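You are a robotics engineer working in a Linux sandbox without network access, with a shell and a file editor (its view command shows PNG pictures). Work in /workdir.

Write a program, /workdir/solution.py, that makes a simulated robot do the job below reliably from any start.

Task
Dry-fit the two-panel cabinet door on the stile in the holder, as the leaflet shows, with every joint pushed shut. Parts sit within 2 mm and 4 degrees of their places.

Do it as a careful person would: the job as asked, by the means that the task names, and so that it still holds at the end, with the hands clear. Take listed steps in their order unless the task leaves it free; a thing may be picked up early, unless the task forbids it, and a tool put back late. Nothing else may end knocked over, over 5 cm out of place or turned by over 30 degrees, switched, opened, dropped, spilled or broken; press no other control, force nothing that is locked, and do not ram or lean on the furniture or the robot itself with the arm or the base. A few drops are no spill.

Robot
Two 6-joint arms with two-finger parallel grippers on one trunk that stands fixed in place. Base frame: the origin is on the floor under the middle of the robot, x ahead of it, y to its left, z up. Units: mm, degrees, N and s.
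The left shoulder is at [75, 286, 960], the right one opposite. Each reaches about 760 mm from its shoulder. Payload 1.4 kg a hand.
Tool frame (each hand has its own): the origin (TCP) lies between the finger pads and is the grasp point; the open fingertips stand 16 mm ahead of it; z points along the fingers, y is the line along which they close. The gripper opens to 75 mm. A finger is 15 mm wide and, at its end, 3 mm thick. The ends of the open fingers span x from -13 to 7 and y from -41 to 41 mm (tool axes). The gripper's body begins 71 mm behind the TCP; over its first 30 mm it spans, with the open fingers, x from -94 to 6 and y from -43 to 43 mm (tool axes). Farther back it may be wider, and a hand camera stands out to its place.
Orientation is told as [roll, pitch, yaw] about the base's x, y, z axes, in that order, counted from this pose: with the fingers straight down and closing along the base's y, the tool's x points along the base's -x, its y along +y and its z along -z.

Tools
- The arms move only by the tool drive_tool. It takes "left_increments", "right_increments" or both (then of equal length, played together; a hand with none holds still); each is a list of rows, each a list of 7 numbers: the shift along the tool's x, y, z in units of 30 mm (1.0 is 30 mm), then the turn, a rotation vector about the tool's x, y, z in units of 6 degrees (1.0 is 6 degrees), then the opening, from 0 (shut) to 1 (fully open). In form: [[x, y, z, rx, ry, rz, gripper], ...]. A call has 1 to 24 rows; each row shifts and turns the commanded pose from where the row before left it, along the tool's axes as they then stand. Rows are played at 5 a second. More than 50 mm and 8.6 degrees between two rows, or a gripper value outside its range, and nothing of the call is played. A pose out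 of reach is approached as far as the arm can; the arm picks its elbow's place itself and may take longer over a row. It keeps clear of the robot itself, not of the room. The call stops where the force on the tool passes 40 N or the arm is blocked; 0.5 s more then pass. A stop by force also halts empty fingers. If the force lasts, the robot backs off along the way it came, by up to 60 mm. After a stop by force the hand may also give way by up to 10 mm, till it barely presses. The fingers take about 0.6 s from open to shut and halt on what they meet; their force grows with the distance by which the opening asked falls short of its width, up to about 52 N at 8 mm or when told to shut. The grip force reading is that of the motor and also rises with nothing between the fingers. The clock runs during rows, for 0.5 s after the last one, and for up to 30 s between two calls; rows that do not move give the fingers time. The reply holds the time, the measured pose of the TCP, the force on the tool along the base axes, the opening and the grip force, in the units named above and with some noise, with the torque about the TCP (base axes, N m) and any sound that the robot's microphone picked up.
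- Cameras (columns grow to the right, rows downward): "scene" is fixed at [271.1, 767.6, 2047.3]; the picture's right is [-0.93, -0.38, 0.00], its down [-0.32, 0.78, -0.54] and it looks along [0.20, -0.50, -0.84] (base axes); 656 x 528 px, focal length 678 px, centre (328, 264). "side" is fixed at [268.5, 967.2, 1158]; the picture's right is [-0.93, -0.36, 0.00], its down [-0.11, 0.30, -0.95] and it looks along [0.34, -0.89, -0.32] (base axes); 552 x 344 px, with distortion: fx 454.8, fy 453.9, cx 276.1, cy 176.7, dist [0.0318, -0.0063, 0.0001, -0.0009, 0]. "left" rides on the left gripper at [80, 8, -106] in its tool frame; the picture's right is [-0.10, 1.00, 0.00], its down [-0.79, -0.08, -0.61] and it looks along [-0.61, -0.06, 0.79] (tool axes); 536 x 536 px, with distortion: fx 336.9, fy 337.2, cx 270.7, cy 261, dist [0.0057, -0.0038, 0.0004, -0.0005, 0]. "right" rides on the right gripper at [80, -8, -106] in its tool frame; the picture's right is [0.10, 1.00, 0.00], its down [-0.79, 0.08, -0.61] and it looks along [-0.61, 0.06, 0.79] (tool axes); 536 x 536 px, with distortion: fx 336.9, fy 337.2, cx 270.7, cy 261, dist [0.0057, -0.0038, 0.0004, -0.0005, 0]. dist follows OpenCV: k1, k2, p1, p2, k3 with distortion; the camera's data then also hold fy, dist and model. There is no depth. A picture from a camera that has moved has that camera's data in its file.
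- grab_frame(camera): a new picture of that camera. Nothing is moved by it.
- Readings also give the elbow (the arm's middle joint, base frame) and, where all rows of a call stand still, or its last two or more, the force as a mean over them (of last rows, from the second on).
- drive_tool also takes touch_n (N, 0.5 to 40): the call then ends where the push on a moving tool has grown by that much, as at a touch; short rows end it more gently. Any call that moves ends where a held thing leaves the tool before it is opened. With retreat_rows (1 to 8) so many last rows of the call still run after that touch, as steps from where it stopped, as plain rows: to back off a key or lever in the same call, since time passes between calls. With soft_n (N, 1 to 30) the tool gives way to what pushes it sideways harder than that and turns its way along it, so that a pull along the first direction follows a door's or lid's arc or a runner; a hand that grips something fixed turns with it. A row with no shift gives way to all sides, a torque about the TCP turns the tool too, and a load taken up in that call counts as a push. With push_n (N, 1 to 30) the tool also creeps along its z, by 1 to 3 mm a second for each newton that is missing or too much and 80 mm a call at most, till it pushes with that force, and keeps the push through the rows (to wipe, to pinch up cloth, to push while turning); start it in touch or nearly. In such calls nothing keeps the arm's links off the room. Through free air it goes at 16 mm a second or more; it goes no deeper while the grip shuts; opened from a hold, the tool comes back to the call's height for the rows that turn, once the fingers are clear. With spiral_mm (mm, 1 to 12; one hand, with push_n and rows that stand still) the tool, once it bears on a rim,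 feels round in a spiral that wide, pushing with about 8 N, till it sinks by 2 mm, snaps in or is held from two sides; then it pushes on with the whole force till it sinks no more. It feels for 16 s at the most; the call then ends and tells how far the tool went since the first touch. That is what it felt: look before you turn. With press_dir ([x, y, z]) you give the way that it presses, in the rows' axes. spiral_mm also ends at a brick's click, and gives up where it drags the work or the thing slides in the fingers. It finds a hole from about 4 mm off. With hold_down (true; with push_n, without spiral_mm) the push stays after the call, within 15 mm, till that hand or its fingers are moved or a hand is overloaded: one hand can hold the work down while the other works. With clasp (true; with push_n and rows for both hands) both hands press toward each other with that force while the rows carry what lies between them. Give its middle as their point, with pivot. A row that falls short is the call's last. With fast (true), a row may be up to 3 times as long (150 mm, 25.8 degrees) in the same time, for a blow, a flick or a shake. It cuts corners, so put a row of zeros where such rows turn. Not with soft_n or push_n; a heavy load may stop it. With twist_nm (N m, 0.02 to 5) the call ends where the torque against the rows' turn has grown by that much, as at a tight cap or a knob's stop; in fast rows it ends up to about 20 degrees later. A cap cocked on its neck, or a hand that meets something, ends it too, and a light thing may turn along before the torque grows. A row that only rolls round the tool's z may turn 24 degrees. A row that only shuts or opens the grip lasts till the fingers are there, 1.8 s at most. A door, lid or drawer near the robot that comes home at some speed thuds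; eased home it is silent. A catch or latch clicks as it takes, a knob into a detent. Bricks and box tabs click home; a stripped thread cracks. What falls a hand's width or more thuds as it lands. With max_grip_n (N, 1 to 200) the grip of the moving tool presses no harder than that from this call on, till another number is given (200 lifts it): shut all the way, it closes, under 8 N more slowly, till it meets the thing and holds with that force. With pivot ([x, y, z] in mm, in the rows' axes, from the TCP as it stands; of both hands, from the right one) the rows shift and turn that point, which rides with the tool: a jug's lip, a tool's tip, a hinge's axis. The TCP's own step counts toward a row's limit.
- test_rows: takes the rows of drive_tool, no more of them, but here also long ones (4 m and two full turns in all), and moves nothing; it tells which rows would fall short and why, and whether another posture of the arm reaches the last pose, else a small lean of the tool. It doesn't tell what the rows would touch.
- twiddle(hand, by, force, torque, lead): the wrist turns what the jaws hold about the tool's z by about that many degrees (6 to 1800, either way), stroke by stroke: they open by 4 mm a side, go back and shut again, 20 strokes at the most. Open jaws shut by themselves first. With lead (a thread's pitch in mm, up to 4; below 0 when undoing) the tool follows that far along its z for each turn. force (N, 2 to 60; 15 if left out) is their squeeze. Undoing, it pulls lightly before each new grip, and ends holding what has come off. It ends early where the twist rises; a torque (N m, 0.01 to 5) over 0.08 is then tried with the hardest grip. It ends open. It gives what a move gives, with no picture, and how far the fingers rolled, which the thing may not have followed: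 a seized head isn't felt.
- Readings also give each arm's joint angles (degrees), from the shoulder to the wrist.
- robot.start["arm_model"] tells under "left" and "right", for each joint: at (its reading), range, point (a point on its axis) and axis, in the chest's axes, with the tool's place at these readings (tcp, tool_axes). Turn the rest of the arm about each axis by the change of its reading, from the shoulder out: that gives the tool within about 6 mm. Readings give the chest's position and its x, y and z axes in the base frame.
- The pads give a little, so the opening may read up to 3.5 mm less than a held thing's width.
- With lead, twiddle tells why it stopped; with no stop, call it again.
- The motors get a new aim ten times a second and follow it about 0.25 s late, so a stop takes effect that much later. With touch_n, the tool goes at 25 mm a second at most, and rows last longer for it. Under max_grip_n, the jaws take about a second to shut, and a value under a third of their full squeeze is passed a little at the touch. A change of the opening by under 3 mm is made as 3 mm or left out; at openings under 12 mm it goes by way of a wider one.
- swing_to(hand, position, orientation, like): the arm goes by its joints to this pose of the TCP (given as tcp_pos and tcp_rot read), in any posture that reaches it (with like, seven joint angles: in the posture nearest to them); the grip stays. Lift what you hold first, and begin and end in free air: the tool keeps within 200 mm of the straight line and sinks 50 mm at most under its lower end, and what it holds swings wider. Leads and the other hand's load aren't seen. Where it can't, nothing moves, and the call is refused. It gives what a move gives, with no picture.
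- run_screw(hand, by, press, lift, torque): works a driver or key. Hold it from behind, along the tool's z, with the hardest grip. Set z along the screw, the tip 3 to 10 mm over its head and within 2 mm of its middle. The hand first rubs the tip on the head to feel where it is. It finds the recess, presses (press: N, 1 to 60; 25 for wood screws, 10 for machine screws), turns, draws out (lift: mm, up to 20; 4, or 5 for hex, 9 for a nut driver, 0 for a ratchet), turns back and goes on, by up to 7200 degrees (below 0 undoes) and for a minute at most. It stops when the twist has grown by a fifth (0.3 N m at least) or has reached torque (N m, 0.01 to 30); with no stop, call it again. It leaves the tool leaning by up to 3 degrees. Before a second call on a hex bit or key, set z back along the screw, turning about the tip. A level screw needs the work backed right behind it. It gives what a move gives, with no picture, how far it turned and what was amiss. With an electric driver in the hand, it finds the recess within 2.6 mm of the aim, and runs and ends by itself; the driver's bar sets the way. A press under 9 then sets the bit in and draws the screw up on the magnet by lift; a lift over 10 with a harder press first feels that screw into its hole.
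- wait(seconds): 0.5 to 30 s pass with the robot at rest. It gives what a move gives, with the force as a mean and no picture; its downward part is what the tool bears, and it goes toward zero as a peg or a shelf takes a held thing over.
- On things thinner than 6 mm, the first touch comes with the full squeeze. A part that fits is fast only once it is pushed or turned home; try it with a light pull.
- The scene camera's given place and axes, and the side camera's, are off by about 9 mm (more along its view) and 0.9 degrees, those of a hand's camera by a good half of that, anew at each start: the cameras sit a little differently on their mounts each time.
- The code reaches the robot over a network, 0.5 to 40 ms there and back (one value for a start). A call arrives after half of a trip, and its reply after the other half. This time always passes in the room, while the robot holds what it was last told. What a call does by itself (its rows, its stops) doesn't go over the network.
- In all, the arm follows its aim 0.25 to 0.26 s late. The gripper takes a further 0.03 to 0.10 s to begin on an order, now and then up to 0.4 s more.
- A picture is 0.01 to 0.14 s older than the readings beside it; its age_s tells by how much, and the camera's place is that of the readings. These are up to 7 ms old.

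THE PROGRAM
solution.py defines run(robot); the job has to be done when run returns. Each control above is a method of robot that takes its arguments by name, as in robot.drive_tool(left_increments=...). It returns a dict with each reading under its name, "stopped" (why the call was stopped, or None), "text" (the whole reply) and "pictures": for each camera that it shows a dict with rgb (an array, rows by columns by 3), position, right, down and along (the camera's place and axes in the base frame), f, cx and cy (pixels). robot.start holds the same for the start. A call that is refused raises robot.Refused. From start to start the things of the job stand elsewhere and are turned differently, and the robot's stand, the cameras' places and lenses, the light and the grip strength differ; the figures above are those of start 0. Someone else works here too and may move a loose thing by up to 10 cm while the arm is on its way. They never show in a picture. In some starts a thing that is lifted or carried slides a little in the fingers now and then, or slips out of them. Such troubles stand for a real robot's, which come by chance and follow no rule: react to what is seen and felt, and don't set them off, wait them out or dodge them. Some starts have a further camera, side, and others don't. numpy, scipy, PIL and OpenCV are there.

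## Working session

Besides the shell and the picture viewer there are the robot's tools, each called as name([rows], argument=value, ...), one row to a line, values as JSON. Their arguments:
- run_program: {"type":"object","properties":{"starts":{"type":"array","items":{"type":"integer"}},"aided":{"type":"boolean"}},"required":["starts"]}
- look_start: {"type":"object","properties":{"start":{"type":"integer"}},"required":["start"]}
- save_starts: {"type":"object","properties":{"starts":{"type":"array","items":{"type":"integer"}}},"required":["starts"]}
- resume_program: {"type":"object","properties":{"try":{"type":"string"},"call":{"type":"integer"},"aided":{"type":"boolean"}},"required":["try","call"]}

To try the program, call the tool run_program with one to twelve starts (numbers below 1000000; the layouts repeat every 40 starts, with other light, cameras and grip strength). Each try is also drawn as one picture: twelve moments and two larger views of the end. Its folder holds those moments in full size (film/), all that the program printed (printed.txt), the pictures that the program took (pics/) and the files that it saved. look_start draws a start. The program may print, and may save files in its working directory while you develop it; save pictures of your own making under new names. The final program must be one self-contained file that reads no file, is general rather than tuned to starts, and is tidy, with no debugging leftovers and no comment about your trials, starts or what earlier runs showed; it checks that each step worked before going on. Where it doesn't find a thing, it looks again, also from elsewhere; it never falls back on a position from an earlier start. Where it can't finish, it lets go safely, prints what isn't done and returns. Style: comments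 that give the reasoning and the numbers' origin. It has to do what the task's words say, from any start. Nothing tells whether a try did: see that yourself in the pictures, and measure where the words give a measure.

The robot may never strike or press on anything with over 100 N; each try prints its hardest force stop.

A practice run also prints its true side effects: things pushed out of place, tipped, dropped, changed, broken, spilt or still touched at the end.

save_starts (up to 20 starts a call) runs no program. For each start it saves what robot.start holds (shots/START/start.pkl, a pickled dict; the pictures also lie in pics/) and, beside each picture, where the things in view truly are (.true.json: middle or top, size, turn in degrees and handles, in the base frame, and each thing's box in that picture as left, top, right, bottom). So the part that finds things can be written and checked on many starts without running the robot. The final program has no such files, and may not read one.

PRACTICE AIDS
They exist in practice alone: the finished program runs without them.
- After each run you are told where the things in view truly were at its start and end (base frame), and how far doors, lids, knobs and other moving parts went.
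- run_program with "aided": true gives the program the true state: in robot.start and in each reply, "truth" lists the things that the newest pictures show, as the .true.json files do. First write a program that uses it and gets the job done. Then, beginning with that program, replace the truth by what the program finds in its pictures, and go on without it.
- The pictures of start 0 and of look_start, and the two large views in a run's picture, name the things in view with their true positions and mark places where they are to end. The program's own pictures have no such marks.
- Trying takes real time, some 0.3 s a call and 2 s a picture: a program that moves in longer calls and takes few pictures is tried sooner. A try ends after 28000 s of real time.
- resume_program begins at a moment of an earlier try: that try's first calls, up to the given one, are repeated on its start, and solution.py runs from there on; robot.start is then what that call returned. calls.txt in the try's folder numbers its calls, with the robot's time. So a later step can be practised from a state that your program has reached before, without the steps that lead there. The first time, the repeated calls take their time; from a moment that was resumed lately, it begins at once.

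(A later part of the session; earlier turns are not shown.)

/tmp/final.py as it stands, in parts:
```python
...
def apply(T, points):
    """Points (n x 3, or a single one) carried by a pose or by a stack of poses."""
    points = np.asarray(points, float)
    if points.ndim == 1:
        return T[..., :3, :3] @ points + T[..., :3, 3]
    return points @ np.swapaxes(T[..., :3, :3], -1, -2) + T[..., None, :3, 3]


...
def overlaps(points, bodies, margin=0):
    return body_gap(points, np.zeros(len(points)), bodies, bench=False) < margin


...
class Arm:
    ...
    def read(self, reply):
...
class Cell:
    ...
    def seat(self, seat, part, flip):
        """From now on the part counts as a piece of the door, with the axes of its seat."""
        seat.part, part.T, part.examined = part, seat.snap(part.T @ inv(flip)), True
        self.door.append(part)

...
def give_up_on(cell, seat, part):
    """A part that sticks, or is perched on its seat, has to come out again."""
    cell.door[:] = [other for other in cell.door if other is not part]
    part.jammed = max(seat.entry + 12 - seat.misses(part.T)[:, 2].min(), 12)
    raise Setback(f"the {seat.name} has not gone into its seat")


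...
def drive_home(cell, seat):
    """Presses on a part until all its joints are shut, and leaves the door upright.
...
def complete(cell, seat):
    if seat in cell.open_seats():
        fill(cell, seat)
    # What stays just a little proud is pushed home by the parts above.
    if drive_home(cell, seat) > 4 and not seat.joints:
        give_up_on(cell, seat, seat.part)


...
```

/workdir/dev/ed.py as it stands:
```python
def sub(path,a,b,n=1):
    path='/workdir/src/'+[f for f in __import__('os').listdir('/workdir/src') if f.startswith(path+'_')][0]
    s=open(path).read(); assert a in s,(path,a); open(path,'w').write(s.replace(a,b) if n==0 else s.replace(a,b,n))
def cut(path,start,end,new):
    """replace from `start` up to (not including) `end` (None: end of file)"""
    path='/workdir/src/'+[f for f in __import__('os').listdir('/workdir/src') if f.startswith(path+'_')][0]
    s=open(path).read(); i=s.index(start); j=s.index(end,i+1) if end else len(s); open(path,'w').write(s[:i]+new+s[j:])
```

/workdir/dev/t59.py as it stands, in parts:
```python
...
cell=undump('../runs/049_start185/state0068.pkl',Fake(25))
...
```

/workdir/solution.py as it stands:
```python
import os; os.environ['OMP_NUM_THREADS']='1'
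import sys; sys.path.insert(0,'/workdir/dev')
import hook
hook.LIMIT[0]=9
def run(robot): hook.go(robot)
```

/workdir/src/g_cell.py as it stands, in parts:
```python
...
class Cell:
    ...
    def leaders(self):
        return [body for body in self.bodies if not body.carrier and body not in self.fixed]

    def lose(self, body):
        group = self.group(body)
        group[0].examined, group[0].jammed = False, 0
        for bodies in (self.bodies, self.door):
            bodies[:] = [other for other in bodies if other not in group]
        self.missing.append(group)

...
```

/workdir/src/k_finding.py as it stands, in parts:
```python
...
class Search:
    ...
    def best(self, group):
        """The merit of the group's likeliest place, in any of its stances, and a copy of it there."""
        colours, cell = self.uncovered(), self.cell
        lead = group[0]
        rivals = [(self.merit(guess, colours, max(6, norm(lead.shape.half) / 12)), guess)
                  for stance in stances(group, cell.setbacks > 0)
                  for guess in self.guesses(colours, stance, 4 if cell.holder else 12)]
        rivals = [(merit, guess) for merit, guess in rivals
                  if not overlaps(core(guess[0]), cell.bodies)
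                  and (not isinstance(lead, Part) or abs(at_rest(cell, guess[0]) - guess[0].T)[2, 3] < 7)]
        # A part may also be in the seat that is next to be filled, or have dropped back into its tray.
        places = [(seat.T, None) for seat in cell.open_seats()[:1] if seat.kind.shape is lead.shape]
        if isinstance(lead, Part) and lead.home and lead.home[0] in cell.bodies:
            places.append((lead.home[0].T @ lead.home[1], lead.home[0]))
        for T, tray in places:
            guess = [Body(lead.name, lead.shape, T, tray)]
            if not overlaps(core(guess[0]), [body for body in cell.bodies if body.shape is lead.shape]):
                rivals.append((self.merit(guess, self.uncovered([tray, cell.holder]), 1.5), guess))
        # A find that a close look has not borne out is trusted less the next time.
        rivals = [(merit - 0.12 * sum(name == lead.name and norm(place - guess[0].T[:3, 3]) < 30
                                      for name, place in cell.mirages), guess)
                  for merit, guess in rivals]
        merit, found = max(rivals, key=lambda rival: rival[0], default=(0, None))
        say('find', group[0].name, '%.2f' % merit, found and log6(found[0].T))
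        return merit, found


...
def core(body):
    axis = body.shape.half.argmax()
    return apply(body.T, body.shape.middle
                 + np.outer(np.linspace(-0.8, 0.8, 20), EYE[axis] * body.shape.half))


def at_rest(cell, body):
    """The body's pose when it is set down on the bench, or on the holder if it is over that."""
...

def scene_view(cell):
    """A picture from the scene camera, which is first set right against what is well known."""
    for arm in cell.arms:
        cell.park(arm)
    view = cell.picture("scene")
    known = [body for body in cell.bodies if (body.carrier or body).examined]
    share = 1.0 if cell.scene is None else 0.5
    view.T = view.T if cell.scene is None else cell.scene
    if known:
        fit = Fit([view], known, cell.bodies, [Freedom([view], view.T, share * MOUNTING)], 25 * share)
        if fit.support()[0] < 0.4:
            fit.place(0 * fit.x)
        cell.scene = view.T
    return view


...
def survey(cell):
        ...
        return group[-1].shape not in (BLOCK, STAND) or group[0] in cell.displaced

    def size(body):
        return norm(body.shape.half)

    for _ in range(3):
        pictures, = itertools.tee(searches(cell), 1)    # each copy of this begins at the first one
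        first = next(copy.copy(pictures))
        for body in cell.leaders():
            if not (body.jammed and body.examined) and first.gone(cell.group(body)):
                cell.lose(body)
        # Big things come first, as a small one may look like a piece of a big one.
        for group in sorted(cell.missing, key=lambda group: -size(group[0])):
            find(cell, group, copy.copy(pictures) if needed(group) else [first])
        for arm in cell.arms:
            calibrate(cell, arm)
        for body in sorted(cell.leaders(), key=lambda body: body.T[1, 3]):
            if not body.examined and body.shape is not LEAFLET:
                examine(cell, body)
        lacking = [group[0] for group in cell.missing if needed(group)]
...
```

```bash
cd /workdir; PYTHONPATH=dev python3 - <<'E'
from ed import *
sub('k','''        rivals = [(merit, guess) for merit, guess in rivals
                  if not overlaps(core(guess[0]), cell.bodies)
                  and (not isinstance(lead, Part) or abs(at_rest(cell, guess[0]) - guess[0].T)[2, 3] < 7)]
''','''        rivals = [(merit, guess) for merit, guess in rivals if can_rest(cell, guess[0])]
''')
sub('k','''def scene_view(cell):''','''def can_rest(cell, body):
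    """Whether a body would be clear of all others there and, if it is a part, not in mid-air."""
    return not overlaps(core(body), cell.bodies) and (
        not isinstance(body, Part) or abs(at_rest(cell, body) - body.T)[2, 3] < 7)


def scene_view(cell):''')
sub('l','''    if drive_home(cell, seat) > 4 and not seat.joints:
        give_up_on(cell, seat, seat.part)
''','''    gap = drive_home(cell, seat)
    if gap > 4 and not seat.joints:
        give_up_on(cell, seat, seat.part)
    print(f"{seat.name}: in, to {max(gap, 0):.1f} mm")
''')
E
python3 dev/build.py /tmp/final.py; for n in 049 050 051 052 053 054; do echo -n "$n: "; ls -d runs/${n}_* | sed 's/.*start//' | awk '{printf "%d(%d) ",$1,$1%40}'; echo; done; sed -n '/def best(self, group)/,/return merit, found/p' src/k_finding.py; cd dev; python3 t59.py 2>&1 | tail -8; python3 t42.py 2>&1 | tail -8
```

```text
undefined set()
unused set()
3358 lines; long: 0
049: 161(1) 166(6) 167(7) 170(10) 171(11) 174(14) 177(17) 181(21) 185(25) 188(28) 192(32) 197(37) 
050: 185(25) 225(25) 
051: 188(28) 
052: 188(28) 
053: 1003(3) 1004(4) 1008(8) 1009(9) 1012(12) 1013(13) 1015(15) 1018(18) 1019(19) 1020(20) 1022(22) 1024(24) 
054: 1000(0) 1001(1) 1006(6) 1014(14) 1016(16) 1017(17) 1023(23) 1025(25) 1034(34) 1035(35) 1037(37) 1038(38) 
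    def best(self, group):
        """The merit of the group's likeliest place, in any of its stances, and a copy of it there."""
        colours, cell = self.uncovered(), self.cell
        lead = group[0]
        rivals = [(self.merit(guess, colours, max(6, norm(lead.shape.half) / 12)), guess)
                  for stance in stances(group, cell.setbacks > 0)
                  for guess in self.guesses(colours, stance, 4 if cell.holder else 12)]
        rivals = [(merit, guess) for merit, guess in rivals if can_rest(cell, guess[0])]
        # A part may also be in the seat that is next to be filled, or have dropped back into its tray.
        places = [(seat.T, None) for seat in cell.open_seats()[:1] if seat.kind.shape is lead.shape]
        if isinstance(lead, Part) and lead.home and lead.home[0] in cell.bodies:
            places.append((lead.home[0].T @ lead.home[1], lead.home[0]))
        for T, tray in places:
            guess = [Body(lead.name, lead.shape, T, tray)]
            if not overlaps(core(guess[0]), [body for body in cell.bodies if body.shape is lead.shape]):
                rivals.append((self.merit(guess, self.uncovered([tray, cell.holder]), 1.5), guess))
        # A find that a close look has not borne out is trusted less the next time.
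        rivals = [(merit - 0.12 * sum(name == lead.name and norm(place - guess[0].T[:3, 3]) < 30
                                      for name, place in cell.mirages), guess)
                  for merit, guess in rivals]
        merit, found = max(rivals, key=lambda rival: rival[0], default=(0, None))
        say('find', group[0].name, '%.2f' % merit, found and log6(found[0].T))
        return merit, found
joggle right 1.0 [  61.4    0.    59.8  135.8    0.  -118.1] {'lean': 20, 'slant': 0, 'spare': 30.0, 'cost': 0.6400000000000001}
ADRIFT left [-0.  0.  0.  0. -0. -0.]
ADRIFT right [ 0.  0.  0. -0. -0.  0.]
ADRIFT right [-0.  0.  0.  0. -0.  0.]
ADRIFT right [-0.  0.  0. -0. -0.  0.]
pinched 0.0
raised [ 0.  0. -0. -0. -0. -0.] []
let down [ 0.  0. -0.  0.  0.  0.] []
dab 0 [ 0. -0.  0.] [ 0.8  0.1 -0.3]
above [0. 0. 0.]
dab 0 [-0. -0.  0.] [ 0.8  0.1 -0.3]
entered [ -1.    0.4 131.4  -1.    0.4 131.4] [ 0.8  0.1 -0.3] [0. 0.]
entered [ -0.   -0.3 125.3   0.   -0.3 125.3] [ 0.8  0.1 -0.3] [4.5 4.5]
sunk in 6.0 14 125.29547013476072 [ 0. -0. -0.  0. -0.  0.]
True
stood up 5 14.812020869447434 [-0.  0.  0.  0. -0. -0.] 11.778997598264084
```

```bash
cd /workdir; PYTHONPATH=dev python3 - <<'E'
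from ed import *
cut('k','def can_rest(cell, body):','def scene_view(cell):','')
sub('k','''        rivals = [(merit, guess) for merit, guess in rivals if can_rest(cell, guess[0])]
''','''        rivals = [(merit, guess) for merit, guess in rivals if not overlaps(core(guess[0]), cell.bodies)]
        if isinstance(lead, Part):
            rivals = [(merit, guess) for merit, guess in rivals
                      if abs(at_rest(cell, guess[0]) - guess[0].T)[2, 3] < 7]
''')
E
python3 dev/build.py /tmp/final.py; diff <(cat /tmp/src_054/[a-z]_*.py) <(cat src/[a-z]_*.py) | grep -c '^[<>]'; cd dev; python3 t66.py | head -5; python3 - <<'E'
import subprocess,re
s=open('/tmp/final.py').read()
# blank-line hygiene after stripping the development statements
print([i for i,m in enumerate(re.finditer(r'\n\n\n\n',s))], len(re.findall(r':\n\n',s)), re.findall(r'.*:\n\n.*',s)[:5])
print(re.findall(r'.*\bsay\b.*|.*\bshow\(.*|.*\btrue\(.*',s))
E
sed -n '/^def rake(/,/^# ---/p;/^def take(/,/^def hand_over/p;/^def check_groove/,/^def line_up/p' /tmp/final.py; sed -n '/    def settle/,/def shove/p' /tmp/final.py
```

```text
undefined set()
unused set()
3355 lines; long: 0
168
['stile'] [('leaflet', array([930., 377., 754.])), ('block', array([ 486., -240.,  750.])), ('stand', array([ 639., -246.,  754.]))]
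find stile 0.20 [ 359.6 -286.8  762.7   -0.     0.   -89.7]
2.678532838821411
find stile 0.20 [ 359.6 -286.8  762.7   -0.     0.   -89.7]
3.7937216758728027
[] 0 []
[]
def take(cell, plan, part):
    arm, grasp = plan.arm, plan.grasp
    reach_for(cell, arm, part, grasp, plan.approach)
    lift = shift(z=max(part.kind.lift, part.jammed))
    lifted = lift @ plan.approach.pose(arm, part.T, grasp)
    if part.jammed and part.shape is PANEL:     # gripped hard, it would bind and lift the rails
        arm.jaws(0, PINCHING)
        arm.move(lifted, speed=5)
        part.T = lift @ part.T
    clamp(arm, part, grasp.width)
    arm.move(lifted)
    glance(cell, arm)


def hand_over(cell, plan, part):
def rake(cell, part):
    """A stile that no hand gets in line with is drawn nearer, and turned to point at the robot."""
    if not (options := list(itertools.islice(rakes(cell, part), 2))):
        raise NoWay("no hand gets behind the stile")
    _, arm, opening, path, place = min(options, key=lambda option: option[0])
    hands, way = inv(part.T) @ path, unit((path[-1] - path[0])[:3, 3])
    cell.park(arm.other)
    cell.shut(arm)
    arm.jaws(opening)
    cell.travel(arm, path[0] @ shift(z=-45))
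    part.examined = False
    close_in(cell, arm, lambda: part.T @ hands[0], 45, lambda mm: cell.loose(part, mm))
    for stand in [body for body in cell.bodies if body.shape is STAND]:
        cell.displaced.setdefault(stand, stand.T)       # the stile may push it along
        stand.examined = False
    arm.through(list(arm.solve(part.T @ hands)[0]), 6, point=TIPS, force=0.7 * (way - Z))
    arm.retreat(shift(*6 * (Z - way)) @ arm.tool() @ shift(z=-45))
    part.T = place
    cell.park(arm)
    cell.lose(part)                     # it may also have tipped over


# ---------------------------------------------------------------------------
def check_groove(cell, arm, watch):
    """If the groove was out of sight on the bench, and is here too, the other hand goes round."""
    part = arm.held
    contrast = groove_contrast(cell, look_at_joint(cell, cell.in_jaws(arm)), part)
    if abs(contrast) < PLAIN_TO_SEE and not part.groove_seen:
        with contextlib.suppress(Setback):
            cell.watch(arm.other, apply(part.T, part.shape.vertices),
                       across=2 * np.array([groove_axes(part)[0], Y]) @ part.T[:3, :3].T)
            contrast = groove_contrast(cell, look_at_joint(cell, cell.in_jaws(arm)), part)
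        watch()
    if contrast < -PLAIN_TO_SEE:
        arm.grasp = TWIST @ arm.grasp
        arm.carry()
        raise Setback(f"the {part.name} has its groove on the other side")


def line_up(cell, arm, way, offset):
    def settle(self, T, within=1.2, tries=4, points=(PINCH,), free=True):
        """Moves to T and nudges until some points of the tool are there: the joints stick and slip."""
        self.move(T, 12 if free else 3, free=free)
        for attempt in range(tries):
            miss = norm((apply(self.tool(), points) - apply(T, points)) * (1, 1, 0.5)).max()
            if miss < within:
                break
            if miss > 8 and attempt > 1:
                raise Setback(f"something holds the {self.name} arm back")
            nudge = exp6(0.8 * log6(inv(self.tool()) @ T))
            self.glide([inverse(self.side, forward(self.side, self.aim) @ nudge)[0]])

    def shove(self, travel, force, point=PINCH, aside=0 * Z, sway=1.0):
```

```bash
cd /workdir; PYTHONPATH=dev python3 - <<'E'
from ed import *
sub('i','''    for stand in [body for body in cell.bodies if body.shape is STAND]:
        cell.displaced.setdefault(stand, stand.T)       # the stile may push it along
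        stand.examined = False
''','''    for stand in [body for body in cell.bodies if body.shape is STAND]:
        if overlaps(apply(place, STILE_KIND.balls), [stand], 28):       # it may be pushed along
            cell.displaced.setdefault(stand, stand.T)
            stand.examined = False
''')
sub('k','''    for body in cell.leaders():
        if isinstance(body, Part) and size(body) < max(map(size, lacking)):
            cell.lose(body)
''','''    # What is lacking may have been taken for a smaller part, or may have shoved a tray aside.
    for body in cell.leaders():
        if not isinstance(body, Part):
            body.examined = False
        elif size(body) < max(map(size, lacking)):
            cell.lose(body)
''')
E
python3 dev/build.py; cp solution.py /tmp/final_055.py; rm -rf /tmp/src_055; cp -r src /tmp/src_055; python3 -c "
import time;t=time.time()
import solution;print(time.time()-t)"; rm -rf __pycache__; df -h /workdir | tail -1
```

```text
undefined set()
unused set()
3359 lines; long: 0
0.7362151145935059
/dev/vda        252G   23G   60G  28% /
```

run_program(starts=[2026,2027,2028,2029,2030,2031,2032,2033,2034,2035,2036,2037], aided=false)

```text
start 2026: the program ran to its end; ended at 1393 s after 788 calls; force stops 0; side effects: none; picture: runs/055_start2026/film.png
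truly, at the start (base frame, mm): door stile middle [372.0, -107.0, 750.0], turned -93.0 degrees; narrow rail middle [370.0, 137.0, 750.0], turned -103.0 degrees; wide rail middle [418.0, 225.0, 750.0], turned -91.0 degrees; narrow rail middle [538.0, 342.0, 750.0], turned -83.0 degrees; beech tenon middle [329.0, -356.0, 765.0], turned -96.0 degrees; beech tenon middle [322.0, -422.0, 765.0], turned -96.0 degrees; beech tenon middle [379.0, -362.0, 765.0], turned -96.0 degrees; beech tenon middle [371.0, -427.0, 765.0], turned -96.0 degrees; beech tenon middle [428.0, -367.0, 765.0], turned -96.0 degrees; beech tenon middle [421.0, -433.0, 765.0], turned -96.0 degrees; door panel middle [610.0, -417.0, 818.0], turned -62.0 degrees; door panel middle [659.0, -390.0, 818.0], turned -62.0 degrees; door stile middle [618.0, -56.0, 773.0], turned -171.0 degrees; tenon block middle [375.0, -394.0, 749.0], turned -96.0 degrees; panel stand middle [637.0, -402.0, 753.0], turned -62.0 degrees
truly, at the end (base frame, mm): door stile middle [547.0, -110.0, 949.0], turned -90.0 degrees; narrow rail middle [547.0, 48.0, 862.0], turned -90.0 degrees; wide rail middle [547.0, -109.0, 862.0], turned -90.0 degrees; narrow rail middle [547.0, -267.0, 862.0], turned 90.0 degrees; beech tenon middle [547.0, -110.0, 797.0], turned -90.0 degrees; beech tenon middle [547.0, 49.0, 796.0], turned -90.0 degrees; beech tenon middle [547.0, 47.0, 927.0], turned -90.0 degrees; beech tenon middle [547.0, -267.0, 797.0], turned -90.0 degrees; beech tenon middle [548.0, -268.0, 927.0], turned -89.0 degrees; beech tenon middle [547.0, -110.0, 927.0], turned -90.0 degrees; door panel middle [547.0, -190.0, 861.0], turned 90.0 degrees; door panel middle [547.0, -28.0, 861.0], turned 90.0 degrees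; door stile middle [547.0, -110.0, 774.0], turned -90.0 degrees
lower stile: in, to 0.3 mm
lower left tenon: in, to 0.1 mm
lower middle tenon: in, to 0.1 mm
lower right tenon: in, to 0.2 mm
left rail: in, to 0.0 mm
middle rail: in, to 0.2 mm
right rail: in, to 0.2 mm
right panel: in, to 1.2 mm
left panel: in, to 1.1 mm
upper left tenon: in, to 0.0 mm
upper middle tenon: in, to 0.0 mm
upper right tenon: in, to 0.3 mm
upper stile: in, to 0.0 mm
upper stile: in, to 0.0 mm
The door is together.

start 2027: the program ran to its end; ended at 1513 s after 916 calls; force stops 0; side effects: none; picture: runs/055_start2027/film.png
truly, at the start (base frame, mm): door stile middle [382.0, 60.0, 750.0], turned -92.0 degrees; narrow rail middle [362.0, 335.0, 750.0], turned -91.0 degrees; wide rail middle [442.0, 435.0, 750.0], turned -85.0 degrees; narrow rail middle [371.0, 525.0, 750.0], turned -78.0 degrees; beech tenon middle [381.0, -210.0, 765.0], turned -74.0 degrees; beech tenon middle [399.0, -273.0, 765.0], turned -74.0 degrees; beech tenon middle [429.0, -196.0, 765.0], turned -74.0 degrees; beech tenon middle [447.0, -259.0, 765.0], turned -74.0 degrees; beech tenon middle [477.0, -182.0, 765.0], turned -74.0 degrees; beech tenon middle [495.0, -246.0, 765.0], turned -74.0 degrees; door panel middle [656.0, -185.0, 818.0], turned -89.0 degrees; door panel middle [712.0, -184.0, 818.0], turned -89.0 degrees; door stile middle [629.0, 268.0, 750.0], turned -70.0 degrees; tenon block middle [438.0, -228.0, 749.0], turned -74.0 degrees
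truly, at the end (base frame, mm): door stile middle [547.0, 91.0, 950.0], turned -90.0 degrees; narrow rail middle [547.0, 248.0, 862.0], turned -90.0 degrees; wide rail middle [547.0, 91.0, 862.0], turned -90.0 degrees; narrow rail middle [547.0, -67.0, 862.0], turned 90.0 degrees; beech tenon middle [547.0, 248.0, 796.0], turned 90.0 degrees; beech tenon middle [547.0, 91.0, 797.0], turned -90.0 degrees; beech tenon middle [547.0, -68.0, 797.0], turned -90.0 degrees; beech tenon middle [547.0, 248.0, 926.0], turned -89.0 degrees; beech tenon middle [547.0, 91.0, 927.0], turned -90.0 degrees; beech tenon middle [547.0, -68.0, 927.0], turned -90.0 degrees; door panel middle [547.0, 172.0, 861.0], turned -90.0 degrees; door panel middle [547.0, 9.0, 861.0], turned -90.0 degrees; door stile middle [547.0, 90.0, 774.0], turned -90.0 degrees
lower stile: in, to 0.9 mm
lower left tenon: in, to 0.0 mm
lower middle tenon: in, to 0.0 mm
lower right tenon: in, to 0.4 mm
left rail: in, to 0.0 mm
middle rail: in, to 0.0 mm
right rail: in, to 0.1 mm
left panel: in, to 1.7 mm
right panel: in, to 1.3 mm
upper left tenon: in, to 0.1 mm
upper middle tenon: in, to 0.0 mm
upper right tenon: in, to 0.4 mm
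upper stile: in, to 0.3 mm
upper stile: in, to 0.4 mm
The door is together.

start 2028: the program ran to its end; ended at 1507 s after 882 calls; force stops 0; side effects: none; picture: runs/055_start2028/film.png
truly, at the start (base frame, mm): door stile middle [443.0, -57.0, 750.0], turned -90.0 degrees; narrow rail middle [420.0, 193.0, 750.0], turned -89.0 degrees; wide rail middle [472.0, 267.0, 750.0], turned -93.0 degrees; narrow rail middle [411.0, 392.0, 750.0], turned -111.0 degrees; beech tenon middle [365.0, -351.0, 765.0], turned -120.0 degrees; beech tenon middle [331.0, -408.0, 765.0], turned -120.0 degrees; beech tenon middle [408.0, -376.0, 765.0], turned -120.0 degrees; beech tenon middle [375.0, -433.0, 765.0], turned -120.0 degrees; beech tenon middle [451.0, -401.0, 765.0], turned -120.0 degrees; beech tenon middle [418.0, -458.0, 765.0], turned -120.0 degrees; door panel middle [630.0, -397.0, 818.0], turned -125.0 degrees; door panel middle [676.0, -429.0, 818.0], turned -125.0 degrees; door stile middle [667.0, -120.0, 750.0], turned 75.0 degrees; tenon block middle [391.0, -405.0, 749.0], turned -120.0 degrees
truly, at the end (base frame, mm): door stile middle [547.0, -59.0, 949.0], turned -90.0 degrees; narrow rail middle [547.0, -217.0, 862.0], turned 90.0 degrees; wide rail middle [547.0, -59.0, 862.0], turned -91.0 degrees; narrow rail middle [547.0, 99.0, 862.0], turned -90.0 degrees; beech tenon middle [547.0, -60.0, 796.0], turned -92.0 degrees; beech tenon middle [547.0, 99.0, 927.0], turned 90.0 degrees; beech tenon middle [547.0, -217.0, 797.0], turned -90.0 degrees; beech tenon middle [547.0, -216.0, 927.0], turned -90.0 degrees; beech tenon middle [547.0, -60.0, 927.0], turned -90.0 degrees; door panel middle [547.0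, -141.0, 861.0], turned -90.0 degrees; door panel middle [547.0, 22.0, 861.0], turned -90.0 degrees; door stile middle [547.0, -60.0, 774.0], turned 90.0 degrees; tenon block middle [389.0, -405.0, 749.0], turned -121.0 degrees
lower stile: in, to 0.5 mm
lower left tenon: in, to 0.0 mm
lower middle tenon: in, to 0.0 mm
lower right tenon: in, to 0.2 mm
left rail: in, to 0.2 mm
middle rail: in, to 0.0 mm
right rail: in, to 0.0 mm
right panel: in, to 1.3 mm
left panel: in, to 0.8 mm
setback: the tenon is not where it should be
upper left tenon: in, to 0.0 mm
upper middle tenon: in, to 0.0 mm
upper right tenon: in, to 0.1 mm
upper stile: in, to 0.6 mm
upper stile: in, to 0.0 mm
The door is together.

start 2029: the program ran to its end; ended at 1625 s after 1039 calls; force stops 1, the hardest at 40 N; side effects: none; picture: runs/055_start2029/film.png
truly, at the start (base frame, mm): door stile middle [392.0, -88.0, 750.0], turned -83.0 degrees; narrow rail middle [459.0, 191.0, 750.0], turned -74.0 degrees; wide rail middle [379.0, 280.0, 750.0], turned -85.0 degrees; narrow rail middle [558.0, 379.0, 750.0], turned -94.0 degrees; beech tenon middle [377.0, -372.0, 765.0], turned -104.0 degrees; beech tenon middle [361.0, -435.0, 765.0], turned -104.0 degrees; beech tenon middle [426.0, -384.0, 765.0], turned -104.0 degrees; beech tenon middle [409.0, -448.0, 765.0], turned -104.0 degrees; beech tenon middle [474.0, -396.0, 765.0], turned -104.0 degrees; beech tenon middle [458.0, -460.0, 765.0], turned -104.0 degrees; door panel middle [583.0, -378.0, 818.0], turned -92.0 degrees; door panel middle [639.0, -379.0, 818.0], turned -92.0 degrees; door stile middle [611.0, 37.0, 762.0], turned 90.0 degrees; tenon block middle [417.0, -416.0, 749.0], turned -104.0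 degrees
truly, at the end (base frame, mm): door stile middle [547.0, -59.0, 949.0], turned -90.0 degrees; narrow rail middle [547.0, 98.0, 862.0], turned -91.0 degrees; wide rail middle [547.0, -59.0, 862.0], turned -90.0 degrees; narrow rail middle [547.0, -217.0, 862.0], turned 90.0 degrees; beech tenon middle [547.0, -59.0, 797.0], turned -91.0 degrees; beech tenon middle [547.0, 98.0, 797.0], turned -91.0 degrees; beech tenon middle [547.0, 98.0, 926.0], turned -90.0 degrees; beech tenon middle [547.0, -217.0, 797.0], turned -90.0 degrees; beech tenon middle [547.0, -218.0, 926.0], turned -90.0 degrees; beech tenon middle [547.0, -60.0, 927.0], turned -91.0 degrees; door panel middle [547.0, -140.0, 861.0], turned -90.0 degrees; door panel middle [547.0, 23.0, 861.0], turned -90.0 degrees; door stile middle [547.0, -60.0, 774.0], turned 90.0 degrees
lower stile: in, to 0.3 mm
setback: the right arm fell short
lower left tenon: in, to 0.0 mm
lower middle tenon: in, to 0.0 mm
lower right tenon: in, to 0.6 mm
left rail: in, to 0.0 mm
middle rail: in, to 0.0 mm
right rail: in, to 0.1 mm
right panel: in, to 1.2 mm
left panel: in, to 1.5 mm
upper left tenon: in, to 0.0 mm
upper middle tenon: in, to 0.0 mm
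upper right tenon: in, to 0.0 mm
setback: the right arm was stopped: stopped in row 3 (right hand): the held thing left the tool; the commanded pose is now the measured one
upper stile: in, to 0.2 mm
upper stile: in, to 0.3 mm
The door is together.

start 2030: the program ran to its end; ended at 1378 s after 810 calls; force stops 0; side effects: none; picture: runs/055_start2030/film.png
truly, at the start (base frame, mm): door stile middle [384.0, -90.0, 750.0], turned -97.0 degrees; narrow rail middle [414.0, 144.0, 750.0], turned -94.0 degrees; wide rail middle [434.0, 222.0, 750.0], turned -88.0 degrees; narrow rail middle [497.0, 354.0, 750.0], turned -116.0 degrees; beech tenon middle [434.0, -354.0, 765.0], turned -97.0 degrees; beech tenon middle [426.0, -420.0, 765.0], turned -97.0 degrees; beech tenon middle [484.0, -360.0, 765.0], turned -97.0 degrees; beech tenon middle [476.0, -426.0, 765.0], turned -97.0 degrees; beech tenon middle [533.0, -366.0, 765.0], turned -97.0 degrees; beech tenon middle [526.0, -432.0, 765.0], turned -97.0 degrees; door panel middle [666.0, -387.0, 818.0], turned -95.0 degrees; door panel middle [721.0, -392.0, 818.0], turned -95.0 degrees; door stile middle [639.0, -158.0, 772.0], turned -171.0 degrees; tenon block middle [480.0, -393.0, 749.0], turned -97.0 degrees
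truly, at the end (base frame, mm): door stile middle [547.0, -110.0, 949.0], turned -90.0 degrees; narrow rail middle [547.0, 48.0, 862.0], turned -91.0 degrees; wide rail middle [547.0, -109.0, 862.0], turned -90.0 degrees; narrow rail middle [547.0, -267.0, 862.0], turned 90.0 degrees; beech tenon middle [547.0, -109.0, 797.0], turned -91.0 degrees; beech tenon middle [547.0, 47.0, 797.0], turned -91.0 degrees; beech tenon middle [547.0, 47.0, 927.0], turned -91.0 degrees; beech tenon middle [547.0, -267.0, 797.0], turned -90.0 degrees; beech tenon middle [547.0, -268.0, 927.0], turned -90.0 degrees; beech tenon middle [547.0, -110.0, 927.0], turned -90.0 degrees; door panel middle [547.0, -191.0, 861.0], turned -90.0 degrees; door panel middle [547.0, -28.0, 861.0], turned -90.0 degrees; door stile middle [547.0, -110.0, 774.0], turned -90.0 degrees
lower stile: in, to 0.3 mm
lower left tenon: in, to 0.0 mm
lower middle tenon: in, to 0.0 mm
lower right tenon: in, to 0.0 mm
left rail: in, to 0.0 mm
middle rail: in, to 0.3 mm
right rail: in, to 0.2 mm
right panel: in, to 1.6 mm
left panel: in, to 1.6 mm
upper left tenon: in, to 0.0 mm
upper middle tenon: in, to 0.1 mm
upper right tenon: in, to 0.0 mm
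upper stile: in, to 0.5 mm
upper stile: in, to 0.7 mm
The door is together.

start 2031: the program ran to its end; ended at 1807 s after 1031 calls; force stops 0; side effects: none; picture: runs/055_start2031/film.png
truly, at the start (base frame, mm): door stile middle [431.0, -43.0, 750.0], turned -87.0 degrees; narrow rail middle [422.0, 188.0, 750.0], turned -88.0 degrees; wide rail middle [456.0, 266.0, 750.0], turned -100.0 degrees; narrow rail middle [541.0, 426.0, 750.0], turned -90.0 degrees; beech tenon middle [351.0, -330.0, 765.0], turned -81.0 degrees; beech tenon middle [361.0, -396.0, 765.0], turned -81.0 degrees; beech tenon middle [400.0, -323.0, 765.0], turned -81.0 degrees; beech tenon middle [410.0, -388.0, 765.0], turned -81.0 degrees; beech tenon middle [450.0, -315.0, 765.0], turned -81.0 degrees; beech tenon middle [460.0, -381.0, 765.0], turned -81.0 degrees; door panel middle [656.0, -357.0, 818.0], turned -57.0 degrees; door panel middle [703.0, -327.0, 818.0], turned -57.0 degrees; door stile middle [635.0, -34.0, 762.0], turned 83.0 degrees; tenon block middle [405.0, -356.0, 749.0], turned -81.0 degrees
truly, at the end (base frame, mm): door stile middle [547.0, -60.0, 949.0], turned -90.0 degrees; narrow rail middle [547.0, 98.0, 862.0], turned -90.0 degrees; wide rail middle [548.0, -60.0, 862.0], turned -90.0 degrees; narrow rail middle [548.0, -218.0, 862.0], turned 90.0 degrees; beech tenon middle [547.0, 98.0, 797.0], turned -89.0 degrees; beech tenon middle [547.0, -60.0, 797.0], turned -90.0 degrees; beech tenon middle [547.0, -217.0, 797.0], turned -90.0 degrees; beech tenon middle [547.0, 97.0, 926.0], turned 90.0 degrees; beech tenon middle [547.0, -61.0, 927.0], turned -90.0 degrees; beech tenon middle [548.0, -218.0, 927.0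], turned -90.0 degrees; door panel middle [547.0, 22.0, 861.0], turned -90.0 degrees; door panel middle [547.0, -141.0, 861.0], turned 90.0 degrees; door stile middle [547.0, -60.0, 774.0], turned 90.0 degrees
lower stile: in, to 0.4 mm
lower left tenon: in, to 0.0 mm
lower middle tenon: in, to 0.0 mm
lower right tenon: in, to 0.4 mm
left rail: in, to 0.5 mm
middle rail: in, to 0.0 mm
right rail: in, to 0.3 mm
setback: the right arm finds no clear way
right panel: in, to 1.2 mm
setback: the left arm fell short
left panel: in, to 1.0 mm
upper left tenon: in, to 0.0 mm
upper middle tenon: in, to 0.0 mm
upper right tenon: in, to 0.0 mm
upper stile: in, to 0.2 mm
upper stile: in, to 0.3 mm
The door is together.

start 2032: the program ran to its end; ended at 2374 s after 1524 calls; force stops 1, the hardest at 42 N; side effects: none; picture: runs/055_start2032/film.png
truly, at the start (base frame, mm): door stile middle [427.0, -153.0, 750.0], turned -95.0 degrees; narrow rail middle [518.0, 142.0, 750.0], turned -89.0 degrees; wide rail middle [533.0, 231.0, 750.0], turned -92.0 degrees; narrow rail middle [538.0, 325.0, 750.0], turned -74.0 degrees; beech tenon middle [392.0, -392.0, 765.0], turned -94.0 degrees; beech tenon middle [388.0, -458.0, 765.0], turned -94.0 degrees; beech tenon middle [442.0, -395.0, 765.0], turned -94.0 degrees; beech tenon middle [438.0, -461.0, 765.0], turned -94.0 degrees; beech tenon middle [492.0, -399.0, 765.0], turned -94.0 degrees; beech tenon middle [488.0, -465.0, 765.0], turned -94.0 degrees; door panel middle [619.0, -441.0, 818.0], turned -81.0 degrees; door panel middle [675.0, -432.0, 818.0], turned -81.0 degrees; door stile middle [503.0, -145.0, 759.0], turned -85.0 degrees; tenon block middle [440.0, -428.0, 749.0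], turned -94.0 degrees
truly, at the end (base frame, mm): door stile middle [597.0, -112.0, 950.0], turned -90.0 degrees; narrow rail middle [597.0, 46.0, 862.0], turned -90.0 degrees; wide rail middle [597.0, -111.0, 862.0], turned -90.0 degrees; narrow rail middle [597.0, -268.0, 862.0], turned 90.0 degrees; beech tenon middle [597.0, -110.0, 797.0], turned -91.0 degrees; beech tenon middle [597.0, 47.0, 797.0], turned -90.0 degrees; beech tenon middle [597.0, 47.0, 926.0], turned -90.0 degrees; beech tenon middle [597.0, -268.0, 797.0], turned -90.0 degrees; beech tenon middle [597.0, -268.0, 926.0], turned -90.0 degrees; beech tenon middle [597.0, -111.0, 928.0], turned -90.0 degrees; door panel middle [597.0, -193.0, 861.0], turned -90.0 degrees; door panel middle [597.0, -30.0, 861.0], turned 90.0 degrees; door stile middle [597.0, -110.0, 774.0], turned 90.0 degrees
setback: the jaws did not close on the stile
setback: the right arm does not reach
setback: the stile does not go in
setback: the right arm was stopped: stopped in row 2 (right hand): the held thing left the tool; the commanded pose is now the measured one
lower stile: in, to 0.3 mm
lower left tenon: in, to 0.0 mm
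lower middle tenon: in, to 0.0 mm
lower right tenon: in, to 0.0 mm
left rail: in, to 0.6 mm
middle rail: in, to 0.0 mm
right rail: in, to 0.1 mm
right panel: in, to 0.9 mm
left panel: in, to 1.2 mm
upper left tenon: in, to 0.0 mm
upper middle tenon: in, to 1.4 mm
upper right tenon: in, to 0.0 mm
upper stile: in, to 0.6 mm
upper stile: in, to 0.5 mm
The door is together.

start 2033: the program ran to its end; ended at 1721 s after 964 calls; force stops 0; side effects: none; picture: runs/055_start2033/film.png
truly, at the start (base frame, mm): door stile middle [378.0, -56.0, 750.0], turned -102.0 degrees; narrow rail middle [457.0, 190.0, 750.0], turned -94.0 degrees; wide rail middle [367.0, 276.0, 750.0], turned -89.0 degrees; narrow rail middle [440.0, 371.0, 750.0], turned -72.0 degrees; beech tenon middle [363.0, -354.0, 765.0], turned -57.0 degrees; beech tenon middle [399.0, -410.0, 765.0], turned -57.0 degrees; beech tenon middle [405.0, -327.0, 765.0], turned -57.0 degrees; beech tenon middle [441.0, -382.0, 765.0], turned -57.0 degrees; beech tenon middle [447.0, -300.0, 765.0], turned -57.0 degrees; beech tenon middle [483.0, -355.0, 765.0], turned -57.0 degrees; door panel middle [567.0, -420.0, 818.0], turned -103.0 degrees; door panel middle [621.0, -433.0, 818.0], turned -103.0 degrees; door stile middle [629.0, -37.0, 762.0], turned 88.0 degrees; tenon block middle [423.0, -355.0, 749.0], turned -57.0 degrees; panel stand middle [597.0, -427.0, 753.0], turned -103.0 degrees
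truly, at the end (base frame, mm): door stile middle [546.0, -59.0, 950.0], turned -90.0 degrees; narrow rail middle [546.0, -217.0, 862.0], turned 89.0 degrees; wide rail middle [547.0, -59.0, 862.0], turned -90.0 degrees; narrow rail middle [547.0, 98.0, 862.0], turned -90.0 degrees; beech tenon middle [547.0, 98.0, 797.0], turned -90.0 degrees; beech tenon middle [547.0, -60.0, 797.0], turned -91.0 degrees; beech tenon middle [547.0, -217.0, 797.0], turned -90.0 degrees; beech tenon middle [547.0, 99.0, 928.0], turned -90.0 degrees; beech tenon middle [547.0, -60.0, 927.0], turned -90.0 degrees; beech tenon middle [546.0, -217.0, 927.0], turned -90.0 degrees; door panel middle [547.0, -140.0, 861.0], turned -90.0 degrees; door panel middle [547.0, 22.0, 861.0], turned -90.0 degrees; door stile middle [547.0, -60.0, 774.0], turned 90.0 degrees
lower stile: in, to 0.3 mm
lower left tenon: in, to 0.7 mm
lower middle tenon: in, to 0.0 mm
lower right tenon: in, to 0.2 mm
left rail: in, to 0.1 mm
middle rail: in, to 0.0 mm
right rail: in, to 0.3 mm
right panel: in, to 0.6 mm
setback: the left arm finds no clear way
left panel: in, to 1.3 mm
upper left tenon: in, to 0.8 mm
upper middle tenon: in, to 0.2 mm
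upper right tenon: in, to 0.0 mm
upper stile: in, to 0.0 mm
upper stile: in, to 0.1 mm
The door is together.

start 2034: the program ran to its end; ended at 3189 s after 2324 calls; force stops 0; side effects: none; picture: runs/055_start2034/film.png
truly, at the start (base frame, mm): door stile middle [438.0, 46.0, 750.0], turned -89.0 degrees; narrow rail middle [484.0, 294.0, 750.0], turned -86.0 degrees; wide rail middle [429.0, 378.0, 750.0], turned -98.0 degrees; narrow rail middle [546.0, 493.0, 750.0], turned -83.0 degrees; beech tenon middle [363.0, -279.0, 765.0], turned -69.0 degrees; beech tenon middle [387.0, -340.0, 765.0], turned -69.0 degrees; beech tenon middle [409.0, -261.0, 765.0], turned -69.0 degrees; beech tenon middle [433.0, -322.0, 765.0], turned -69.0 degrees; beech tenon middle [456.0, -243.0, 765.0], turned -69.0 degrees; beech tenon middle [480.0, -304.0, 765.0], turned -69.0 degrees; door panel middle [581.0, -335.0, 818.0], turned -58.0 degrees; door panel middle [628.0, -305.0, 818.0], turned -58.0 degrees; door stile middle [631.0, 14.0, 750.0], turned -95.0 degrees; tenon block middle [421.0, -292.0, 749.0], turned -69.0 degrees
truly, at the end (base frame, mm): door stile middle [438.0, 46.0, 750.0], turned -89.0 degrees; narrow rail middle [541.0, 198.0, 863.0], turned -90.0 degrees; wide rail middle [541.0, 40.0, 863.0], turned 91.0 degrees; narrow rail middle [547.0, -119.0, 862.0], turned 90.0 degrees; beech tenon middle [547.0, 198.0, 797.0], turned -91.0 degrees; beech tenon middle [547.0, 39.0, 797.0], turned -89.0 degrees; beech tenon middle [547.0, -118.0, 797.0], turned -90.0 degrees; beech tenon middle [433.0, -322.0, 765.0], turned -69.0 degrees; beech tenon middle [456.0, -242.0, 765.0], turned -69.0 degrees; beech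 tenon middle [479.0, -304.0, 765.0], turned -69.0 degrees; door panel middle [541.0, 122.0, 861.0], turned 90.0 degrees; door panel middle [446.0, -458.0, 743.0], turned 145.0 degrees; door stile middle [547.0, 40.0, 774.0], turned -90.0 degrees
lower stile: in, to 0.0 mm
lower left tenon: in, to 0.0 mm
lower middle tenon: in, to 0.0 mm
lower right tenon: in, to 0.3 mm
left rail: in, to 0.1 mm
middle rail: in, to 0.0 mm
right rail: in, to 0.3 mm
setback: the left panel has not gone into its seat
setback: the left arm was stopped: stopped in row 24 (left hand): the held thing left the tool; the commanded pose is now the measured one
setback: the left arm does not reach
setback: the panel is not where it should be
setback: the left arm does not reach
setback: the panel does not go in
setback: the panel does not go in
setback: the right arm does not reach
setback: the panel does not go in
setback: the panel is not where it should be
not done: left panel, right panel, upper left tenon, upper middle tenon, upper right tenon, upper stile

start 2035: the program ran to its end; ended at 5415 s after 2173 calls; force stops 0; side effects: none; picture: runs/055_start2035/film.png
truly, at the start (base frame, mm): door stile middle [490.0, -25.0, 750.0], turned -109.0 degrees; narrow rail middle [515.0, 221.0, 750.0], turned -75.0 degrees; wide rail middle [517.0, 330.0, 750.0], turned -94.0 degrees; narrow rail middle [531.0, 430.0, 750.0], turned -69.0 degrees; beech tenon middle [477.0, -350.0, 765.0], turned -70.0 degrees; beech tenon middle [499.0, -412.0, 765.0], turned -70.0 degrees; beech tenon middle [524.0, -333.0, 765.0], turned -70.0 degrees; beech tenon middle [546.0, -395.0, 765.0], turned -70.0 degrees; beech tenon middle [571.0, -315.0, 765.0], turned -70.0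 degrees; beech tenon middle [593.0, -377.0, 765.0], turned -70.0 degrees; door panel middle [672.0, -321.0, 818.0], turned -77.0 degrees; door panel middle [727.0, -309.0, 818.0], turned -77.0 degrees; door stile middle [647.0, -10.0, 774.0], turned -90.0 degrees; tenon block middle [535.0, -364.0, 749.0], turned -70.0 degrees
truly, at the end (base frame, mm): door stile middle [490.0, -25.0, 750.0], turned -109.0 degrees; narrow rail middle [647.0, -168.0, 862.0], turned 90.0 degrees; wide rail middle [647.0, -10.0, 862.0], turned -90.0 degrees; narrow rail middle [647.0, 146.0, 862.0], turned -88.0 degrees; beech tenon middle [647.0, 146.0, 797.0], turned 90.0 degrees; beech tenon middle [647.0, -168.0, 797.0], turned -90.0 degrees; beech tenon middle [647.0, 146.0, 926.0], turned -87.0 degrees; beech tenon middle [565.0, -317.0, 765.0], turned -70.0 degrees; beech tenon middle [587.0, -389.0, 770.0], turned -49.0 degrees; door panel middle [647.0, 70.0, 861.0], turned 90.0 degrees; door panel middle [647.0, -92.0, 861.0], turned 90.0 degrees; door stile middle [647.0, -11.0, 774.0], turned -90.0 degrees
lower stile: in, to 0.1 mm
lower left tenon: in, to 0.0 mm
lower middle tenon: in, to 0.7 mm
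lower right tenon: in, to 0.7 mm
left rail: in, to 0.0 mm
middle rail: in, to 0.0 mm
right rail: in, to 0.2 mm
setback: the jaws did not close on the panel
left panel: in, to 1.1 mm
setback: the jaws did not close on the panel
right panel: in, to 1.4 mm
setback: not found: stand
setback: not found: stand
setback: not found: stand
upper left tenon: in, to 0.0 mm
setback: not found: stand
setback: not found: block
setback: not found: block
setback: not found: block
setback: not found: block
setback: not found: block
setback: not found: block
setback: not found: block
setback: not found: block
setback: not found: block
not done: upper middle tenon, upper right tenon, upper stile
setback: not found: block
setback: not found: block
setback: not found: block
setback: not found: block
not done: the panels' stand is not back in its place

start 2036: the program ran to its end; ended at 2074 s after 1211 calls; force stops 2, the hardest at 40 N; side effects: none; picture: runs/055_start2036/film.png
truly, at the start (base frame, mm): door stile middle [488.0, -104.0, 750.0], turned -83.0 degrees; narrow rail middle [424.0, 133.0, 750.0], turned -83.0 degrees; wide rail middle [510.0, 212.0, 750.0], turned -90.0 degrees; narrow rail middle [479.0, 326.0, 750.0], turned -65.0 degrees; beech tenon middle [377.0, -353.0, 765.0], turned -86.0 degrees; beech tenon middle [381.0, -419.0, 765.0], turned -86.0 degrees; beech tenon middle [427.0, -350.0, 765.0], turned -86.0 degrees; beech tenon middle [431.0, -415.0, 765.0], turned -86.0 degrees; beech tenon middle [477.0, -346.0, 765.0], turned -86.0 degrees; beech tenon middle [481.0, -412.0, 765.0], turned -86.0 degrees; door panel middle [697.0, -314.0, 818.0], turned -77.0 degrees; door panel middle [751.0, -301.0, 818.0], turned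 -77.0 degrees; door stile middle [597.0, -110.0, 774.0], turned -90.0 degrees; tenon block middle [429.0, -382.0, 749.0], turned -86.0 degrees
truly, at the end (base frame, mm): door stile middle [597.0, -110.0, 949.0], turned -90.0 degrees; narrow rail middle [597.0, -268.0, 862.0], turned 90.0 degrees; wide rail middle [597.0, -110.0, 862.0], turned -90.0 degrees; narrow rail middle [597.0, 49.0, 862.0], turned -90.0 degrees; beech tenon middle [597.0, 48.0, 797.0], turned -91.0 degrees; beech tenon middle [597.0, -110.0, 796.0], turned -90.0 degrees; beech tenon middle [597.0, -268.0, 797.0], turned -90.0 degrees; beech tenon middle [597.0, 48.0, 927.0], turned -90.0 degrees; beech tenon middle [597.0, -110.0, 927.0], turned -90.0 degrees; beech tenon middle [597.0, -268.0, 927.0], turned -90.0 degrees; door panel middle [597.0, -191.0, 861.0], turned 90.0 degrees; door panel middle [597.0, -28.0, 861.0], turned -90.0 degrees; door stile middle [597.0, -110.0, 774.0], turned -90.0 degrees
lower stile: in, to 0.3 mm
lower left tenon: in, to 0.3 mm
lower middle tenon: in, to 0.0 mm
lower right tenon: in, to 0.0 mm
left rail: in, to 0.9 mm
setback: the rail is not where it should be
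setback: the rail is not where it should be
setback: the left arm does not reach
setback: the left arm does not reach
setback: the rail is not where it should be
setback: the left arm was stopped: stopped in row 2 (left hand): the force on the tool passed its limit at 40 N (the readings are from after the stop); the commanded pose is now the measured one
middle rail: in, to 0.0 mm
setback: the left arm was stopped: stopped in row 7 (left hand): the held thing left the tool; the commanded pose is now the measured one
right rail: in, to 0.6 mm
setback: the jaws did not close on the panel
right panel: in, to 1.0 mm
left panel: in, to 1.1 mm
upper left tenon: in, to 0.0 mm
upper middle tenon: in, to 0.0 mm
upper right tenon: in, to 0.0 mm
upper stile: in, to 0.1 mm
upper stile: in, to 0.1 mm
The door is together.
setback: no hand reaches where the stand has to be pushed
setback: no hand reaches where the stand has to be pushed
setback: no hand reaches where the stand has to be pushed
setback: no hand reaches where the stand has to be pushed
not done: the panels' stand is not back in its place

start 2037: the program ran to its end; ended at 1737 s after 1046 calls; force stops 0; side effects: none; picture: runs/055_start2037/film.png
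truly, at the start (base frame, mm): door stile middle [462.0, 46.0, 750.0], turned -90.0 degrees; narrow rail middle [504.0, 326.0, 750.0], turned -83.0 degrees; wide rail middle [583.0, 428.0, 750.0], turned -81.0 degrees; narrow rail middle [573.0, 542.0, 750.0], turned -113.0 degrees; beech tenon middle [485.0, -201.0, 765.0], turned -113.0 degrees; beech tenon middle [460.0, -262.0, 765.0], turned -113.0 degrees; beech tenon middle [531.0, -220.0, 765.0], turned -113.0 degrees; beech tenon middle [506.0, -281.0, 765.0], turned -113.0 degrees; beech tenon middle [578.0, -239.0, 765.0], turned -113.0 degrees; beech tenon middle [552.0, -300.0, 765.0], turned -113.0 degrees; door panel middle [665.0, -287.0, 818.0], turned -70.0 degrees; door panel middle [718.0, -268.0, 818.0], turned -70.0 degrees; door stile middle [558.0, 81.0, 762.0], turned 85.0 degrees; tenon block middle [519.0, -250.0, 749.0], turned -113.0 degrees
truly, at the end (base frame, mm): door stile middle [647.0, 91.0, 949.0], turned -90.0 degrees; narrow rail middle [647.0, 248.0, 862.0], turned -90.0 degrees; wide rail middle [647.0, 92.0, 862.0], turned 90.0 degrees; narrow rail middle [647.0, -66.0, 862.0], turned 89.0 degrees; beech tenon middle [647.0, 91.0, 797.0], turned -90.0 degrees; beech tenon middle [647.0, 248.0, 797.0], turned 90.0 degrees; beech tenon middle [647.0, 249.0, 926.0], turned 90.0 degrees; beech tenon middle [647.0, -67.0, 797.0], turned -91.0 degrees; beech tenon middle [647.0, -67.0, 927.0], turned -90.0 degrees; beech tenon middle [647.0, 92.0, 927.0], turned -90.0 degrees; door panel middle [647.0, 173.0, 861.0], turned 90.0 degrees; door panel middle [647.0, 10.0, 861.0], turned 90.0 degrees; door stile middle [647.0, 91.0, 774.0], turned 90.0 degrees
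lower stile: in, to 0.5 mm
lower left tenon: in, to 0.0 mm
setback: the left arm fell short
lower middle tenon: in, to 0.0 mm
lower right tenon: in, to 0.1 mm
left rail: in, to 0.0 mm
middle rail: in, to 0.0 mm
right rail: in, to 0.0 mm
left panel: in, to 1.3 mm
right panel: in, to 1.2 mm
upper left tenon: in, to 0.0 mm
upper middle tenon: in, to 0.4 mm
upper right tenon: in, to 0.2 mm
upper stile: in, to 0.3 mm
upper stile: in, to 0.2 mm
The door is together.
```

```bash
cd /workdir; ls runs/055_start2034 runs/055_start2034/film; cmp solution.py /tmp/final_055.py && echo same; for s in 2034 2035 2036; do ls runs/055_start$s/pics | grep -c png; ls runs/055_start$s/pics | grep scene.png | sed 's/_scene.png//' | sort -n | tr '\n' ' '; echo; done
```

```text
runs/055_start2034:
calls.txt
film
film.png
pics
printed.txt
solution.py

runs/055_start2034/film:
00_0s.png
01_99s.png
02_205s.png
03_376s.png
04_662s.png
05_857s.png
06_1165s.png
07_1591s.png
08_2061s.png
09_2408s.png
10_2812s.png
11_3189s.png
same
474
000 006 007 075 161 251 303 349 393 473 579 636 654 673 685 
750
000 006 007 086 096 159 211 250 342 462 530 550 569 627 781 813 846 880 925 957 989 1008 1040 1059 1107 1138 1254 1271 1302 1336 1383 1416 1435 1454 1472 1492 1512 1530 1565 1585 1603 1640 1675 1693 1729 1763 1781 1801 1820 1837 1856 1880 1897 1916 1948 1966 1986 2005 2022 2041 2060 2077 2096 2115 2133 2153 2173 2208 
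405
000 007 008 105 112 122 198 244 291 459 468 479 490 501 512 525 645 661 750 768 788 908 997 1065 1121 1163 1217 1229 1248 1256 1259 1262 
```

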